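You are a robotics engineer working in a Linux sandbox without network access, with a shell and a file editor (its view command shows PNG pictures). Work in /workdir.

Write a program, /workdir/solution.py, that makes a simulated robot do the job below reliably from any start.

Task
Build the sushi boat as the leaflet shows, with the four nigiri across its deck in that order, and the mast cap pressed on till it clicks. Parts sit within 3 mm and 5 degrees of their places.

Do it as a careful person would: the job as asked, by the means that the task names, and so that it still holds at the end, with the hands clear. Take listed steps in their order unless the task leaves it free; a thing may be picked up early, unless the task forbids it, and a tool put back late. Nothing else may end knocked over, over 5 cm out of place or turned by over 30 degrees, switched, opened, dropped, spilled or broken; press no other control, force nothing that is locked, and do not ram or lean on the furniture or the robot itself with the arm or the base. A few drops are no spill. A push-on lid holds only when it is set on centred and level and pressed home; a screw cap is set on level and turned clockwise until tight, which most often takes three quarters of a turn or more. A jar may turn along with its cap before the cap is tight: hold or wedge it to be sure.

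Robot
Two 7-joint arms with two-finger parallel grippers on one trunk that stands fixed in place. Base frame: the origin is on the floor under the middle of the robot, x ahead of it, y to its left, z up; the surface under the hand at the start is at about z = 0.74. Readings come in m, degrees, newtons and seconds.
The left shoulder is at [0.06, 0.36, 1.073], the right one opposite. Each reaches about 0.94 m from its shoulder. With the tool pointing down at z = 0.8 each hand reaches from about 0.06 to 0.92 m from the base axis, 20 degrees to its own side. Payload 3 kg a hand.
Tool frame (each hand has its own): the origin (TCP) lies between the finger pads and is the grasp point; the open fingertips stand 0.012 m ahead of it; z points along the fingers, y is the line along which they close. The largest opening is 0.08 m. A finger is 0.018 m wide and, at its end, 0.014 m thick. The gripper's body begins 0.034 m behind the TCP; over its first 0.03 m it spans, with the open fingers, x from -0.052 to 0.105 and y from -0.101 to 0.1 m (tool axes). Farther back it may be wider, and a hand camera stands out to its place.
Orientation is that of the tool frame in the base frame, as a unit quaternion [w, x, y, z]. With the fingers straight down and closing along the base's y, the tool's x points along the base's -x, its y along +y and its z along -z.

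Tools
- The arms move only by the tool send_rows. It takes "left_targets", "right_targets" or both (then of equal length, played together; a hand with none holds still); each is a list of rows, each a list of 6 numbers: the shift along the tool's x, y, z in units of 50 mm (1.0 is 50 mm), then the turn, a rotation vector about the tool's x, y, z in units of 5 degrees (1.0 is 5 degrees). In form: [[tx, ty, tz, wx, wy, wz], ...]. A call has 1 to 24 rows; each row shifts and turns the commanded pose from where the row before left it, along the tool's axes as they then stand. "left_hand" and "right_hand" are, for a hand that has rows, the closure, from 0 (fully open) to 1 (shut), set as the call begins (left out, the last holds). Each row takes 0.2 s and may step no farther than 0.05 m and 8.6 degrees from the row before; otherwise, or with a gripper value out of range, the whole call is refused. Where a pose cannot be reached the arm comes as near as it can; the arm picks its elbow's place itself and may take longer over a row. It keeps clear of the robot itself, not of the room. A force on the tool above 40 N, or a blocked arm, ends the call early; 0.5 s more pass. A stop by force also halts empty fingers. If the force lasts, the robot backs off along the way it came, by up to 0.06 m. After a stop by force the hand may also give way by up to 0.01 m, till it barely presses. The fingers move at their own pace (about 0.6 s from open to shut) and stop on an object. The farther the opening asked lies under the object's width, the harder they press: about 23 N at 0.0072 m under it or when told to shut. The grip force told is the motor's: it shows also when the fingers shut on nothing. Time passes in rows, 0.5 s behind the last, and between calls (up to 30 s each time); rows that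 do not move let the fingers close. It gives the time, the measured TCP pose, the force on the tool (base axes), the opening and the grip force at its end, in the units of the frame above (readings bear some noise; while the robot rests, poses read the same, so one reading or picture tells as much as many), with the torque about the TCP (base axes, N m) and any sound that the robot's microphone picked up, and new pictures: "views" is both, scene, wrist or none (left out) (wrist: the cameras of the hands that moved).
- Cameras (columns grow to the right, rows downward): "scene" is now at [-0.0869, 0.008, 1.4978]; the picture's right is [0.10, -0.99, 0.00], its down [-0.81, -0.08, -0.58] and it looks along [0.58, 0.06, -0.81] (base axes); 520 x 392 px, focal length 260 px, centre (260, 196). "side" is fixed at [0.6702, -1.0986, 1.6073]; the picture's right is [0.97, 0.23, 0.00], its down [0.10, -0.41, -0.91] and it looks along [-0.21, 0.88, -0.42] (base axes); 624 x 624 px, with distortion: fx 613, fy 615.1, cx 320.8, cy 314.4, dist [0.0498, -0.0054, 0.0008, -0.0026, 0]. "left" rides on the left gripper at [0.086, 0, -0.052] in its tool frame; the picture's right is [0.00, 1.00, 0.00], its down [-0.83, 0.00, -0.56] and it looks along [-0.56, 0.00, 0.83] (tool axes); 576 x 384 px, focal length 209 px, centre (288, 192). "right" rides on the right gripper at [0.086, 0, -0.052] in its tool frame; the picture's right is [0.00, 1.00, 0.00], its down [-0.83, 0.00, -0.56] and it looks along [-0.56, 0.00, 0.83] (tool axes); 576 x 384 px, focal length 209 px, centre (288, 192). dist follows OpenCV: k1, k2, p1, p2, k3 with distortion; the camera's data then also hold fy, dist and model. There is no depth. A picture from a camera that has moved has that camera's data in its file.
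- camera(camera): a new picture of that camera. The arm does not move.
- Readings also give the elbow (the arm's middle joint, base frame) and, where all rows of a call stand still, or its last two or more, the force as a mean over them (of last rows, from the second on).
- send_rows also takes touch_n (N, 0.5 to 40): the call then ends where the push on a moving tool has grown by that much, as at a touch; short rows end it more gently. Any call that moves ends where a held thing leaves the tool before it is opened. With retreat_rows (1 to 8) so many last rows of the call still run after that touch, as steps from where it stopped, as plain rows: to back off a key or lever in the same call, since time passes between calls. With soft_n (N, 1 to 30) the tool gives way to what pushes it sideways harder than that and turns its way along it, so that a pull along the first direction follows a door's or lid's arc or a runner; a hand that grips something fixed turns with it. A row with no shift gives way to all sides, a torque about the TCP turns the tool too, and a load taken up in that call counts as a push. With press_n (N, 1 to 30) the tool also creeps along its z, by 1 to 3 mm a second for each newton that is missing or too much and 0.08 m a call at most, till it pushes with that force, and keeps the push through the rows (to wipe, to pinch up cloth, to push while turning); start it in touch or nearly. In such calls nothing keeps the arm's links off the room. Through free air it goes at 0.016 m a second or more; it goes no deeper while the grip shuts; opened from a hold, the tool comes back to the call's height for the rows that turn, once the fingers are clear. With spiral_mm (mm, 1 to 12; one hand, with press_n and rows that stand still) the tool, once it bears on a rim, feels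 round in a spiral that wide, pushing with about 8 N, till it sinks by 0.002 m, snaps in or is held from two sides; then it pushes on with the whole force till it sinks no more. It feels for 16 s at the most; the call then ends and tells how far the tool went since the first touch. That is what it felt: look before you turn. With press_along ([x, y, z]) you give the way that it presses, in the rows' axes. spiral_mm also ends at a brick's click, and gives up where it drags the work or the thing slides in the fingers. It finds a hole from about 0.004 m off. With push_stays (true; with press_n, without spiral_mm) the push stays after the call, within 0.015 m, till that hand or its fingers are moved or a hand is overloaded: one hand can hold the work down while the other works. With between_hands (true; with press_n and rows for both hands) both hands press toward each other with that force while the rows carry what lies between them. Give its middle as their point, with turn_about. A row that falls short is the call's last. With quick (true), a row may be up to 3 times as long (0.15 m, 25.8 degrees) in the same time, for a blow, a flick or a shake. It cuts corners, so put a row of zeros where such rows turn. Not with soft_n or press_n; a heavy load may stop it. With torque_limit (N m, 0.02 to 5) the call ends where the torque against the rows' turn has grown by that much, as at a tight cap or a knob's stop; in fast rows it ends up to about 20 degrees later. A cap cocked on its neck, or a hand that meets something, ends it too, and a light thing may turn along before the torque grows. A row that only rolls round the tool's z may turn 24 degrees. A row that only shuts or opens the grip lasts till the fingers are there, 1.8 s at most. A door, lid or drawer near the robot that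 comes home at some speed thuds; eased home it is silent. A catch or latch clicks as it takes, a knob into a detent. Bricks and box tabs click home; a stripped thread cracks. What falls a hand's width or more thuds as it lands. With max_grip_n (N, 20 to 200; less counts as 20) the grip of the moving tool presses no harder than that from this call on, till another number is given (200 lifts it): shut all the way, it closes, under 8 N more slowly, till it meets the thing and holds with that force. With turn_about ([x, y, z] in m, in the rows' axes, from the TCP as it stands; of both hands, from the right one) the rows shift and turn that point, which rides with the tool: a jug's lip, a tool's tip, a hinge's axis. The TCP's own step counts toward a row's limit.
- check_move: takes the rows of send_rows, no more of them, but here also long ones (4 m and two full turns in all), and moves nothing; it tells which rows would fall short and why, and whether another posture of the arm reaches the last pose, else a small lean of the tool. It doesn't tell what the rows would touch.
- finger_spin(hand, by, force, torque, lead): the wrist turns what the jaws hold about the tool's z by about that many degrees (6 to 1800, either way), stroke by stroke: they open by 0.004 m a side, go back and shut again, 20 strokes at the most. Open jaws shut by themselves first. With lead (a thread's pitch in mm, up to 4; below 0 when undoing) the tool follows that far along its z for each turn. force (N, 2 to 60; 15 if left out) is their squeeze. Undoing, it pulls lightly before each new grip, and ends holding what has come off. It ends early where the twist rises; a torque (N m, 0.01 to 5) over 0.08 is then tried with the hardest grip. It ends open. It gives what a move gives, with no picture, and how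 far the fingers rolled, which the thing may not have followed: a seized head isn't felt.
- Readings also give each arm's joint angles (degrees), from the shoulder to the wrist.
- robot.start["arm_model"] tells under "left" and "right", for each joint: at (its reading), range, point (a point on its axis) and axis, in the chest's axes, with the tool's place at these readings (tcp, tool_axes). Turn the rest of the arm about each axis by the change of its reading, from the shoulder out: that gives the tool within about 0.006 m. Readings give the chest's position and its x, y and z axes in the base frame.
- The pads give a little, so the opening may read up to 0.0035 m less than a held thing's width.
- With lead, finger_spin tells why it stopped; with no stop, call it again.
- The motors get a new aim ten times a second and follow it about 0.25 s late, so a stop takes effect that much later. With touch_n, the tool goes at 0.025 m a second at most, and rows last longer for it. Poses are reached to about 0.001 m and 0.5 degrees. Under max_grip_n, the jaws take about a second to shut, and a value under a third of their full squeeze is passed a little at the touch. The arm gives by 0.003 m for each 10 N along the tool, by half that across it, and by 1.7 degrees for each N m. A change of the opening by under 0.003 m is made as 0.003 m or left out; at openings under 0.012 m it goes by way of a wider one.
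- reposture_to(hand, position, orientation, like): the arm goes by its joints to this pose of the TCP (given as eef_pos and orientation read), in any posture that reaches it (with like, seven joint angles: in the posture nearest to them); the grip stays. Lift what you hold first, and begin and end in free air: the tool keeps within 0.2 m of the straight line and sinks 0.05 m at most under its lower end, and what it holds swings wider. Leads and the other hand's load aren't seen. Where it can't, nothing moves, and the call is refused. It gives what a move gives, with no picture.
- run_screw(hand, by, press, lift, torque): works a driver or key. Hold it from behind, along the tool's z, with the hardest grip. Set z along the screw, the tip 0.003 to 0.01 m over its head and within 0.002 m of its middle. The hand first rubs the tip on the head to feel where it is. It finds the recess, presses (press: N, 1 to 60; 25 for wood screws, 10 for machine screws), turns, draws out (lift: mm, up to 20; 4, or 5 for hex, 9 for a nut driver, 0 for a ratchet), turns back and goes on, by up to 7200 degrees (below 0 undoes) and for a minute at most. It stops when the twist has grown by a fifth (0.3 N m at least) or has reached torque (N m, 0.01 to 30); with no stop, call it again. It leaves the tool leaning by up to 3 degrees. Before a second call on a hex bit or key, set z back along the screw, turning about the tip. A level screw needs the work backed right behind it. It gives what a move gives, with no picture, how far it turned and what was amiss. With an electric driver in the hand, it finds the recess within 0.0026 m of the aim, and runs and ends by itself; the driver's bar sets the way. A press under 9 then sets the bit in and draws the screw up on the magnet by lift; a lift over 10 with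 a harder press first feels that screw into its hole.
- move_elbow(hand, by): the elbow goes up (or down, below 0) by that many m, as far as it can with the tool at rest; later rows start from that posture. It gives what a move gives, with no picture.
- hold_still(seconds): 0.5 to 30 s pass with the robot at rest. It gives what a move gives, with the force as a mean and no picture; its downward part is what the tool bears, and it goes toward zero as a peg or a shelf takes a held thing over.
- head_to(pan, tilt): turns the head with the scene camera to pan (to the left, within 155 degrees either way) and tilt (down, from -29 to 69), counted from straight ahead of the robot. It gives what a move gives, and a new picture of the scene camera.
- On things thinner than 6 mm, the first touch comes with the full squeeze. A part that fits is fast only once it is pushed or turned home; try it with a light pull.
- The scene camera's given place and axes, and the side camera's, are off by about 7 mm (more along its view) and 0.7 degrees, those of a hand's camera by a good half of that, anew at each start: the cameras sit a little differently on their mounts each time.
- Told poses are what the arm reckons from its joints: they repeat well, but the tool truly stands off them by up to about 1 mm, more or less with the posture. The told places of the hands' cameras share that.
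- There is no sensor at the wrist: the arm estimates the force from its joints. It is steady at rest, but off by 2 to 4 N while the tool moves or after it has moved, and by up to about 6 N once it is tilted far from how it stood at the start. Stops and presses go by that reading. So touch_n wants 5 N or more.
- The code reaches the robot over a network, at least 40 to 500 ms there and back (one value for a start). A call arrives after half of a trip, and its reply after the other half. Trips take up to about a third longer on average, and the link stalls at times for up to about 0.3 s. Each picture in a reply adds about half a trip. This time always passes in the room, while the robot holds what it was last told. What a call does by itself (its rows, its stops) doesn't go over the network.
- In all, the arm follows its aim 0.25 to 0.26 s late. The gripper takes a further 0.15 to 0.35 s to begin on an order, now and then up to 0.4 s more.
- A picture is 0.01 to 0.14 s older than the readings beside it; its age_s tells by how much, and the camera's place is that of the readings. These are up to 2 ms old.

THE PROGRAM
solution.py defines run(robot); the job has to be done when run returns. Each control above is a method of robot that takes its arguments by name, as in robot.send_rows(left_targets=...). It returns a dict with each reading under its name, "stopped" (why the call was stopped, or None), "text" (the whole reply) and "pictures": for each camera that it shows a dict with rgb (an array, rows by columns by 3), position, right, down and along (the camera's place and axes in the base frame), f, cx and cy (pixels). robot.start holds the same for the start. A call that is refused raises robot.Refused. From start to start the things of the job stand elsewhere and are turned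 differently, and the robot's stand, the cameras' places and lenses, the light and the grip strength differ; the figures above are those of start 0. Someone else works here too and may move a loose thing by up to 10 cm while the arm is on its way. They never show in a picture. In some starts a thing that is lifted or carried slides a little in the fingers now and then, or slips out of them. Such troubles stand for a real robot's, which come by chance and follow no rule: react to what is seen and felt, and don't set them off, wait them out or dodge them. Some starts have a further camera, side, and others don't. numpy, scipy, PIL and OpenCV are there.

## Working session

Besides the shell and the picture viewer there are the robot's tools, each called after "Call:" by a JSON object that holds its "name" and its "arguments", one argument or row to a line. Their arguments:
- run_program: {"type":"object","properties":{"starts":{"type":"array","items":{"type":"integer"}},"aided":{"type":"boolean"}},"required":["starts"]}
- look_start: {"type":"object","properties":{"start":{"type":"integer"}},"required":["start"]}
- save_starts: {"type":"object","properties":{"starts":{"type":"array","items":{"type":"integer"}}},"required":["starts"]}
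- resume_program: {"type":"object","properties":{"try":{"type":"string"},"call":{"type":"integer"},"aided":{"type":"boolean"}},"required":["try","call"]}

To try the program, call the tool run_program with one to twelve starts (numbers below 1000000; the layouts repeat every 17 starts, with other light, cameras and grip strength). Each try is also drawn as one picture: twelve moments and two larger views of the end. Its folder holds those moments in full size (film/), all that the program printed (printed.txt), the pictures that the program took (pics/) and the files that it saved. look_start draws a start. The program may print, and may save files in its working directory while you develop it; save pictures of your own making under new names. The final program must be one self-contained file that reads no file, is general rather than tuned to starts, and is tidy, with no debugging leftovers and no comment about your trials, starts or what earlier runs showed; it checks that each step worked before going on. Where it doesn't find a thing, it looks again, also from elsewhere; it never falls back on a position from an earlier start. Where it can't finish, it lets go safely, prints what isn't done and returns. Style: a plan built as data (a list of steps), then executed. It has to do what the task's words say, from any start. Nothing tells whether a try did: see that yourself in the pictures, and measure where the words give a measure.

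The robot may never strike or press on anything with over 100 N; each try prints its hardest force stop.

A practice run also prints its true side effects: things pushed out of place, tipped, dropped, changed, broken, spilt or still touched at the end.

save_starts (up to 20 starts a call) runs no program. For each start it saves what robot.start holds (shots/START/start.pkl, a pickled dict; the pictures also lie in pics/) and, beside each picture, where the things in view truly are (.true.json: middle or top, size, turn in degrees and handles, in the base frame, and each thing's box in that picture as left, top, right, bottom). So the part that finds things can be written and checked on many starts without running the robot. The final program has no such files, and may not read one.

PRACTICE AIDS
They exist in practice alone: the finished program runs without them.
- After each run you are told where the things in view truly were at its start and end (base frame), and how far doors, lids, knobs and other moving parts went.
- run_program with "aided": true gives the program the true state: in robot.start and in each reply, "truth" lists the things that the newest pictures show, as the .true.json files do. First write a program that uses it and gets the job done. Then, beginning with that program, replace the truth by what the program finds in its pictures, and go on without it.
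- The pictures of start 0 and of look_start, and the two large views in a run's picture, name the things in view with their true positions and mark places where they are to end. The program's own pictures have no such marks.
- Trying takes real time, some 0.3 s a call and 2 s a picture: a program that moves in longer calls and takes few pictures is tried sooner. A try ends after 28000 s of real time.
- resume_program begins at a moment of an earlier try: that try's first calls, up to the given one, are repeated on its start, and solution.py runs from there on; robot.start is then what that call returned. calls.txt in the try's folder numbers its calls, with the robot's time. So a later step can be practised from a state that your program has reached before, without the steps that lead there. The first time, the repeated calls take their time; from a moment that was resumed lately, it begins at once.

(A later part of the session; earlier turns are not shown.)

View /workdir/v/d.png

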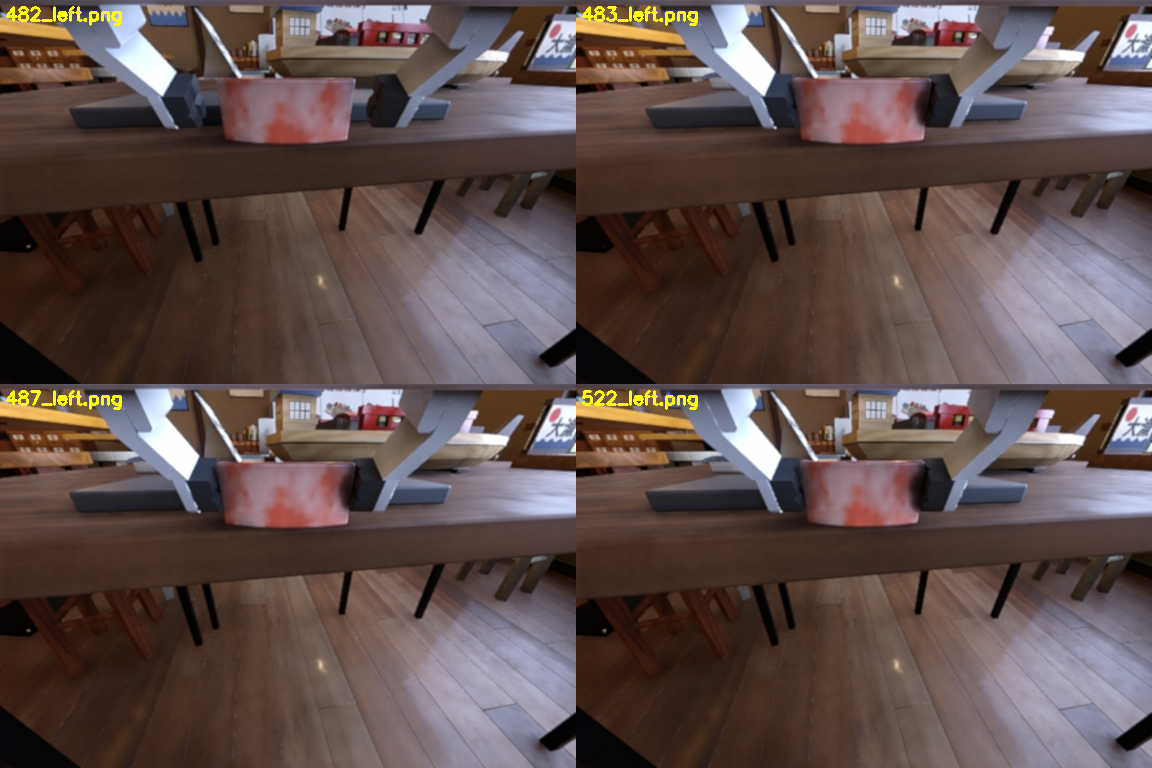

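```bash
cd /workdir; cat dev/log.py | head -120; ls runs/*/log.txt | wc -l; ls runs/*/log.txt | tail -30 | tr '\n' ' '
```

```text
# ---- development logging (not part of the final program)
import pickle, time, traceback
DBG = []
LOG = []
REC = []
SEEN = {}
NOW = {'truth': None, 't': 0}
def note(*a):
    LOG.append('%6.1f ' % NOW['t'] + ' '.join(str(x) for x in a))
def vec(v):
    return '[' + ' '.join('%.1f' % x for x in v) + ']'
TN = {'hull': 'boat hull', 'deck': 'bamboo deck', 'cabin': 'boat cabin', 'roof': 'cabin roof', 'railing': 'boat railing', 'other railing': 'boat railing',
      'mast': 'boat mast', 'sail': 'boat sail', 'cap': 'mast cap', 'slate': 'sushi slate', 'leaflet': 'sushi boat leaflet', **{n: n + ' nigiri' for n in NIGIRI}}
def vs_truth(thing, pose):
    m = apply(pose, thing.shape.middle)
    c = [t for t in NOW['truth'] or [] if t['name'] == TN.get(thing.name)]
    if not c:
        return ''
    t = min(c, key=lambda t: np.linalg.norm(m - t['centre']))
    d = (m - t['centre']) / MM
    if thing.name == 'hull':
        d[2] = (pose[2, 3] - 0.792) / MM
    per = 360 / min(thing.folds, 4)
    return 'err' + vec(d) + ' yaw%.1f tilt%.0f/%s' % ((np.arctan2(pose[1, 0], pose[0, 0]) / DEG - t['yaw'] + per / 2) % per - per / 2, tilt_of(pose), t.get('tilt'))
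class Spy:
    def __init__(self, robot):
        self.r = robot; self.start = robot.start; self.Refused = robot.Refused; self.n = 0
    def __getattr__(self, name):
        def call(**k):
            self.n += 1
            try:
                rep = getattr(self.r, name)(**k)
            except self.Refused as e:
                note('REFUSED', name, str(e)[:150]); raise
            NOW['t'] = rep.get('time_s', NOW['t']); NOW['call'] = self.n
            if k.get('views'):
                NOW['truth'] = rep.get('truth')
                busy = [TN.get(a.load.name) for a in NOW['b'].arms if a.load] + [NOW.get('last')]
                NOW['last'] = busy[0]
                for t in NOW['truth'] or []:
                    was = SEEN.get(t['name'])
                    if was and t['name'] not in busy and t['name'] != 'boat railing' and np.linalg.norm(np.subtract(was, t['centre'])) > 0.0025:
                        note('TRUTH', t['name'], 'moved', vec(np.subtract(t['centre'], was) / MM))
                    SEEN[t['name']] = t['centre']
            if rep.get('stopped') and 'as much as was asked' not in rep['stopped'] or rep.get('heard'):
                side = 'left' if 'left_targets' in k or k.get('hand') == 'left' else 'right'
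                note('  stop:', str(rep.get('stopped'))[:60], 'heard', rep.get('heard'), 'F', vec(rep[side + '_contact_force']))
            return rep
        return call
def wrap(cls, name, before=None, after=None):
    f = getattr(cls, name)
    def g(*a, **k):
        if before: before(*a, **k)
        r = f(*a, **k)
        if after: after(r, *a, **k)
        return r
    setattr(cls, name, g)
VIEWS = []
def _pic(v, arm, *a):
    v.k = len(VIEWS); VIEWS.append(dict(side=arm.side, jpg=cv2.imencode('.png', v.rgb)[1], tool=v.tool, told=camera_pose(arm.reading['pictures'][arm.side]), read=arm.pose, opening=arm.opening, truth=NOW['truth'], t=NOW['t'], call=NOW.get('call')))
wrap(Arm, 'take_picture', after=_pic)
_track = track
def track(thing, slack, views, scene):
    p = thing.pose; s0 = edge_support(thing, views, scene); s = _track(thing, slack, views, scene); NOW['fit'] = (p, thing.pose, s, s0); return s
def state(b):
    return {n: (t.pose, t.held) for n, t in b.scene.things.items()}
def _refit0(b, thing, slack, views):
    REC.append(dict(kind='refit', name=thing.name, slack=slack, views=[v.k for v in views], state=state(b)))
def delta(thing, p, q):
    return vec(np.r_[(apply(q @ inverse(p), thing.at(p).pivot) - thing.at(p).pivot) / MM, to_vector(q @ inverse(p))[3:] / DEG])
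def _refit(r, b, thing, slack, views):
    p, q, s, s0 = NOW['fit']; REC[-1]['result'] = (q, s)
    note(' #%d' % (len(REC) - 1), thing.name, 'held' * thing.held, '%.2f>%.2f' % (s0, s), '' if r else 'REJECTED', delta(thing, p, q), vs_truth(thing, views[-1].tool @ p if thing.held else q))
wrap(Builder, 'refit', _refit0, _refit)
def _load0(b, arm, view):
    NOW['prior'] = arm.load.pose
    REC.append(dict(kind='load', name=arm.load.name, views=[view.k], state=state(b), ref=NOW['ref']))
def _load(r, b, arm, view):
    thing = arm.load; p = NOW['prior']; REC[-1]['result'] = (thing.pose, 0); took = thing.pose is not p
    note(' #%d' % (len(REC) - 1), thing.name, 'ASKEW gap%.1f' % (arm.opening / MM) * (not r), 'held %.2f' % edge_support(thing.at(p), [view], b.scene.known()), vs_truth(thing, view.tool @ p),
         *(['SLID %.2f' % edge_support(thing, [view], b.scene.known()), delta(thing, p, thing.pose), vs_truth(thing, view.tool @ thing.pose)] if took else []))
wrap(Builder, 'follow_load', _load0, _load)
wrap(Arm, 'squeeze_gently', after=lambda r, a, *x: note('  squeezed', '%.1f/%.1f' % (a.opening / MM, a.read('finger_force'))))
def _spot0(b, thing, views, *a):
    DBG.clear(); NOW['was'] = thing.pose
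    REC.append(dict(kind='spot', name=thing.name, args=a, views=[v.k for v in views], state=state(b)))
def _spot(r, b, thing, views, *a):
    d = [x for x in DBG if x[1] is thing.pose]; REC[-1]['result'] = (thing.pose if r else None, 0)
    mv = np.linalg.norm(thing.middle - thing.at(NOW['was']).middle) / MM if r and NOW['was'] is not None else 0
    note(' #%d spot' % (len(REC) - 1), thing.name, len(views), 'views', ('ratio%.2f sup%.2f moved%.0f ' % (d[0][2] / d[0][3], d[0][4], mv) + vs_truth(thing, thing.pose)) if r else 'NOT FOUND')
    if mv > 12: print('moved:', thing.name, round(mv), 'at', NOW['t'])
wrap(Builder, 'spot', _spot0, _spot)
wrap(Builder, 'approach', lambda b, t, h: note('APPROACH', t.name, h.arm.side, 'cost%.1f' % h.cost, 'w%.0f open%.0f' % (h.grip.width / MM, h.opening / MM), 'lean%.0f' % (180 - tilt_of(h.tool)), vec(h.grip.pose[:3, 3] / MM), 'call', NOW.get('call')))
wrap(Builder, 'grasp', lambda b, t, h, d: (note('GRASP', t.name), NOW.update(ref=len(VIEWS) + 1)), lambda r, b, t, h, d: note('  gap%.1f force%.1f' % (h.arm.opening / MM, h.arm.read('finger_force')), 'in hand', delta(t, inverse(h.grip.pose), t.pose)))
wrap(Builder, 'park', lambda b, a, *x: note('PARK', a.load.name))
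wrap(Builder, 'insert', lambda b, a, s: note('INSERT', s.part, 'call', NOW.get('call')))
wrap(Builder, 'search', lambda b, t, *x: note('SEARCH', t.name))
wrap(Builder, 'lower', lambda b, *x: NOW.update(pecks=len(SETTLE)), lambda r, b, a, p, *x: note('  lowered', r, 'pecks', len(SETTLE) - NOW['pecks'], 'at', vec(to_vector(inverse(p) @ a.pose @ a.load.pose) / FIT_UNITS)))
wrap(Builder, 'shows', after=lambda r, b, t, v, *x: note('  shows', r, 'v%d %.2f col%.3f' % (v[-1].k, edge_support(t, v, b.scene.known()), Search(t, v, b.scene.known(t)).scores(t.pose[None])[0][0] / len(v))))
wrap(Arm, 'move', lambda a, *x, **k: NOW.update(f0=a.read('contact_force')), lambda r, a, g, *x, **k: r or note('  touch', vec((a.pose - g)[:3, 3] / MM), 'F', vec(NOW['f0']), vec(a.read('contact_force'))))
wrap(Builder, 'line_up', after=lambda r, b, a, s, sp: a.load.hangs and note('  lined up', delta(a.load, inverse(a.taken.grip.pose), a.load.pose), vs_truth(a.load, a.pose @ a.load.pose)))
wrap(Builder, 'recover', lambda b: note('RECOVER'))
def _rel(b, a, o):
    note('RELEASE', a.load.name, 'F', vec(a.read('contact_force')))
wrap(Builder, 'release', _rel)
wrap(Builder, 'in_place', after=lambda r, b, s, *x: note('IN PLACE' if r else 'NOT IN PLACE', s.part))
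wrap(Arm, 'press', after=lambda r, a, f: note('press', f, vec(a.pose[:3, 3] / MM), a.sounds))
def _settle0(a, goal):
    NOW['n0'] = NOW.get('call')
wrap(Arm, 'settle', _settle0, lambda r, a, goal: SETTLE.append((NOW['call'] - NOW['n0'], *to_vector(inverse(goal) @ a.pose) / FIT_UNITS)))
SETTLE = []
_print = print
def print(*a):
    note('PRINT', *a); _print('%.0f' % NOW['t'], *a)
_Builder_init = Builder.__init__
def _init(b, robot):
    _Builder_init(b, robot); NOW['b'] = b
Builder.__init__ = _init
96
runs/042_start114/log.txt runs/042_start116/log.txt runs/042_start68/log.txt runs/042_start84/log.txt runs/043_start84/log.txt runs/044_start84/log.txt runs/045_start119/log.txt runs/045_start123/log.txt runs/045_start124/log.txt runs/045_start125/log.txt runs/045_start127/log.txt runs/045_start129/log.txt runs/045_start131/log.txt runs/045_start132/log.txt runs/046_start137/log.txt runs/046_start138/log.txt runs/046_start139/log.txt runs/046_start143/log.txt runs/046_start145/log.txt runs/046_start147/log.txt runs/046_start150/log.txt runs/046_start151/log.txt runs/048_start170/log.txt runs/048_start187/log.txt runs/048_start200/log.txt runs/048_start201/log.txt runs/048_start202/log.txt runs/048_start203/log.txt runs/048_start204/log.txt runs/048_start221/log.txt 
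```

```bash
cd /workdir; for f in runs/0[34]*/log.txt; do s=$(grep -h squeezed $f | awk '{print $3}' | tr '\n' ' '); [ -n "$s" ] && echo "$(echo $f | cut -d/ -f2): $s"; done
```

```text
030_start36: 58.3/2.2 59.0/2.4 59.2/2.4 54.8/2.4 26.2/2.3 58.7/2.3 
030_start37: 59.2/2.3 58.8/2.0 57.8/4.2 57.8/3.7 
030_start38: 55.0/11.5 54.3/11.4 58.1/1.1 58.6/2.1 58.0/2.5 59.2/2.1 
030_start43: 57.9/2.8 59.5/2.0 57.9/3.0 57.9/2.8 
030_start45: 58.1/3.0 58.1/3.6 58.1/3.5 58.1/3.2 
030_start46: 58.9/2.2 26.3/2.1 57.6/3.0 57.8/3.8 57.6/3.8 
034_start1: 59.1/2.4 59.4/2.8 59.9/3.0 59.1/2.2 
034_start3: 59.4/2.0 57.7/3.3 58.0/2.6 57.7/2.7 
035_start7: 58.5/2.1 59.1/2.2 26.4/2.6 59.1/2.5 59.4/1.9 57.9/3.0 
037_start52: 59.2/2.4 58.2/2.6 60.0/2.5 57.6/3.1 
037_start55: 57.9/3.4 57.9/3.2 58.9/2.6 57.9/2.9 57.9/3.5 
037_start58: 58.2/1.7 59.1/2.9 58.5/2.2 59.7/3.4 
037_start59: 57.8/4.1 57.7/3.9 26.2/2.5 57.5/3.4 57.7/3.8 
037_start61: 26.8/2.5 58.8/1.7 60.0/2.1 55.2/12.7 59.0/1.7 26.8/1.8 59.6/2.2 
037_start64: 57.8/1.8 55.9/3.0 58.0/2.0 
037_start66: 58.9/2.2 58.9/2.4 59.8/2.6 58.6/1.6 
038_start56: 58.6/2.4 57.6/2.3 58.8/1.9 58.4/1.8 59.4/1.9 
038_start57: 26.5/2.1 58.8/2.0 65.9/0.0 26.5/1.6 58.8/2.5 59.6/2.7 57.8/3.6 
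038_start58: 59.7/2.1 60.0/2.5 56.7/2.6 59.1/2.6 
038_start64: 59.2/1.1 57.6/3.0 59.2/2.5 57.5/3.6 57.0/2.8 54.7/2.7 26.5/2.4 56.4/1.5 56.8/2.4 59.2/2.3 
038_start68: 26.6/2.7 57.7/3.6 26.2/2.0 57.7/3.7 56.3/3.3 59.8/2.2 
038_start82: 58.7/2.2 54.2/10.8 56.0/2.9 57.9/2.9 23.2/15.2 57.9/3.2 
038_start84: 55.8/3.7 57.4/3.5 78.0/0.1 72.0/0.0 72.0/0.0 72.0/0.1 72.0/0.0 78.0/0.1 78.0/0.0 78.0/0.1 78.0/0.1 78.0/0.1 78.0/0.1 78.0/0.2 72.0/0.1 78.0/0.1 78.2/0.0 72.2/0.1 72.0/0.1 78.0/0.0 78.0/0.1 72.0/0.0 72.0/0.0 72.0/0.1 
042_start106: 59.7/2.2 59.7/2.3 59.4/1.9 57.8/1.5 59.7/2.6 
042_start110: 59.3/1.1 60.0/1.8 26.9/2.1 59.5/2.1 59.5/1.1 
042_start111: 59.6/1.8 59.8/2.0 59.0/1.3 59.8/1.8 
042_start112: 26.5/1.9 59.9/1.8 59.6/2.5 57.8/3.6 60.1/1.6 
042_start113: 60.0/1.8 60.0/2.3 60.0/2.1 59.6/1.2 
042_start114: 59.5/0.8 26.9/2.0 59.7/2.1 59.5/1.4 59.8/1.2 
042_start116: 57.9/4.0 59.5/2.2 59.5/1.0 58.2/3.0 
042_start68: 26.9/1.4 59.5/0.9 26.6/1.8 59.8/2.8 59.5/2.0 59.8/2.2 
045_start119: 26.6/2.3 59.5/2.0 59.5/1.2 59.5/2.3 59.8/1.8 
045_start123: 59.9/1.3 59.6/1.9 59.6/2.0 59.6/2.1 59.6/2.1 
045_start124: 59.7/2.2 59.7/2.2 58.1/2.8 59.7/1.9 59.7/1.8 
045_start125: 24.0/18.8 58.0/3.3 58.0/3.3 26.6/1.3 59.5/0.9 59.8/2.2 59.5/1.4 58.0/3.1 
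045_start127: 59.7/2.4 59.4/1.6 27.1/1.2 58.1/3.7 59.4/1.2 
045_start129: 26.9/2.2 59.7/1.9 60.0/2.1 60.0/2.0 26.4/1.9 58.2/3.1 
045_start131: 59.5/1.8 26.9/3.0 59.5/2.1 59.8/1.0 59.2/0.8 
045_start132: 59.2/1.4 59.8/1.8 58.1/3.4 59.8/1.8 59.5/1.1 59.5/1.6 59.5/1.3 26.6/2.0 59.8/2.5 59.8/2.3 59.8/3.0 
046_start137: 59.7/2.0 59.7/2.3 59.7/3.3 60.0/1.6 59.7/2.2 60.0/1.8 
046_start138: 59.3/1.2 59.5/2.1 60.0/1.0 26.6/1.9 59.7/2.5 59.5/1.8 59.5/1.1 
046_start139: 59.4/1.8 59.7/2.3 60.1/1.1 59.7/2.2 59.7/1.9 60.1/1.9 
046_start143: 59.5/1.9 60.0/1.3 59.5/1.7 59.8/3.4 59.5/1.9 59.5/1.8 
046_start145: 59.6/1.8 57.8/3.6 59.4/1.6 59.7/2.5 59.5/2.0 59.6/2.2 
046_start147: 59.8/2.4 59.5/1.2 58.2/3.3 59.8/2.3 59.8/1.9 59.5/1.8 59.8/2.7 59.8/2.1 
046_start150: 59.5/1.6 59.3/1.5 59.3/1.3 59.3/0.9 
046_start151: 59.4/1.1 59.8/0.7 59.8/2.6 59.0/1.1 59.8/1.9 59.8/2.6 
```

```bash
cd /workdir; ls dev; ls *.md notes* 2>/dev/null; grep -l "finger_force" dev/*.py | head -20; grep -rl "ask\|gap" runs/0[01]*/printed.txt | head -20
```

```text
all6.sh
all8.sh
all9.sh
allp.sh
build.sh
cal.py
drop.py
e1.py
e2.py
e3.py
e4.py
e5.py
e6.py
e7.py
e8.py
e9.py
edit.py
final_candidate1.py
final_candidate2.py
final_candidate3.py
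g1.py
g2.py
hull_fit.pkl
lib.py
log.py
m_hull.py
m_mast.py
m_nig.py
m_parts.py
maps.py
meas.py
mend.py
mont.py
mp.py
ms.py
ms2.py
ms3.py
ms4.py
ortho.py
p1.py
p2.py
pal.py
paper.py
plot.py
probe1.py
probe2.py
pv.py
q1.py
q10.py
q11.py
q12.py
q13.py
q14.py
q15.py
q16.py
q17.py
q18.py
q19.py
q2.py
q20.py
q21.py
q22.py
q23.py
q24.py
q25.py
q26.py
q3.py
q30.py
q31.py
q32.py
q33.py
q34.py
q35.py
q36.py
q37.py
q38.py
q39.py
q4.py
q40.py
q41.py
q42.py
q43.py
q44.py
q5.py
q6.py
q7.py
q8.py
q9.py
r1.py
res.py
rm.py
rv.py
rz.py
sharp.py
sheet.py
shp.py
sl.py
so.py
so2.py
src_old
sum.sh
sv.py
t1.py
t2.py
t3.py
t4.py
t5.py
t6.py
t7.py
t8.py
t9.py
top.py
truthfit.py
ts.py
unused.py
why.py
x1.py
xlib.py
xlib2.py
z.py
dev/final_candidate1.py
dev/final_candidate2.py
dev/final_candidate3.py
dev/g1.py
dev/g2.py
dev/log.py
dev/xlib.py
dev/xlib2.py
runs/003_start0/printed.txt
runs/004_start0/printed.txt
runs/005_start1/printed.txt
runs/006_start2/printed.txt
runs/007_start2/printed.txt
runs/008_start2/printed.txt
runs/009_start2/printed.txt
runs/010_start2/printed.txt
```

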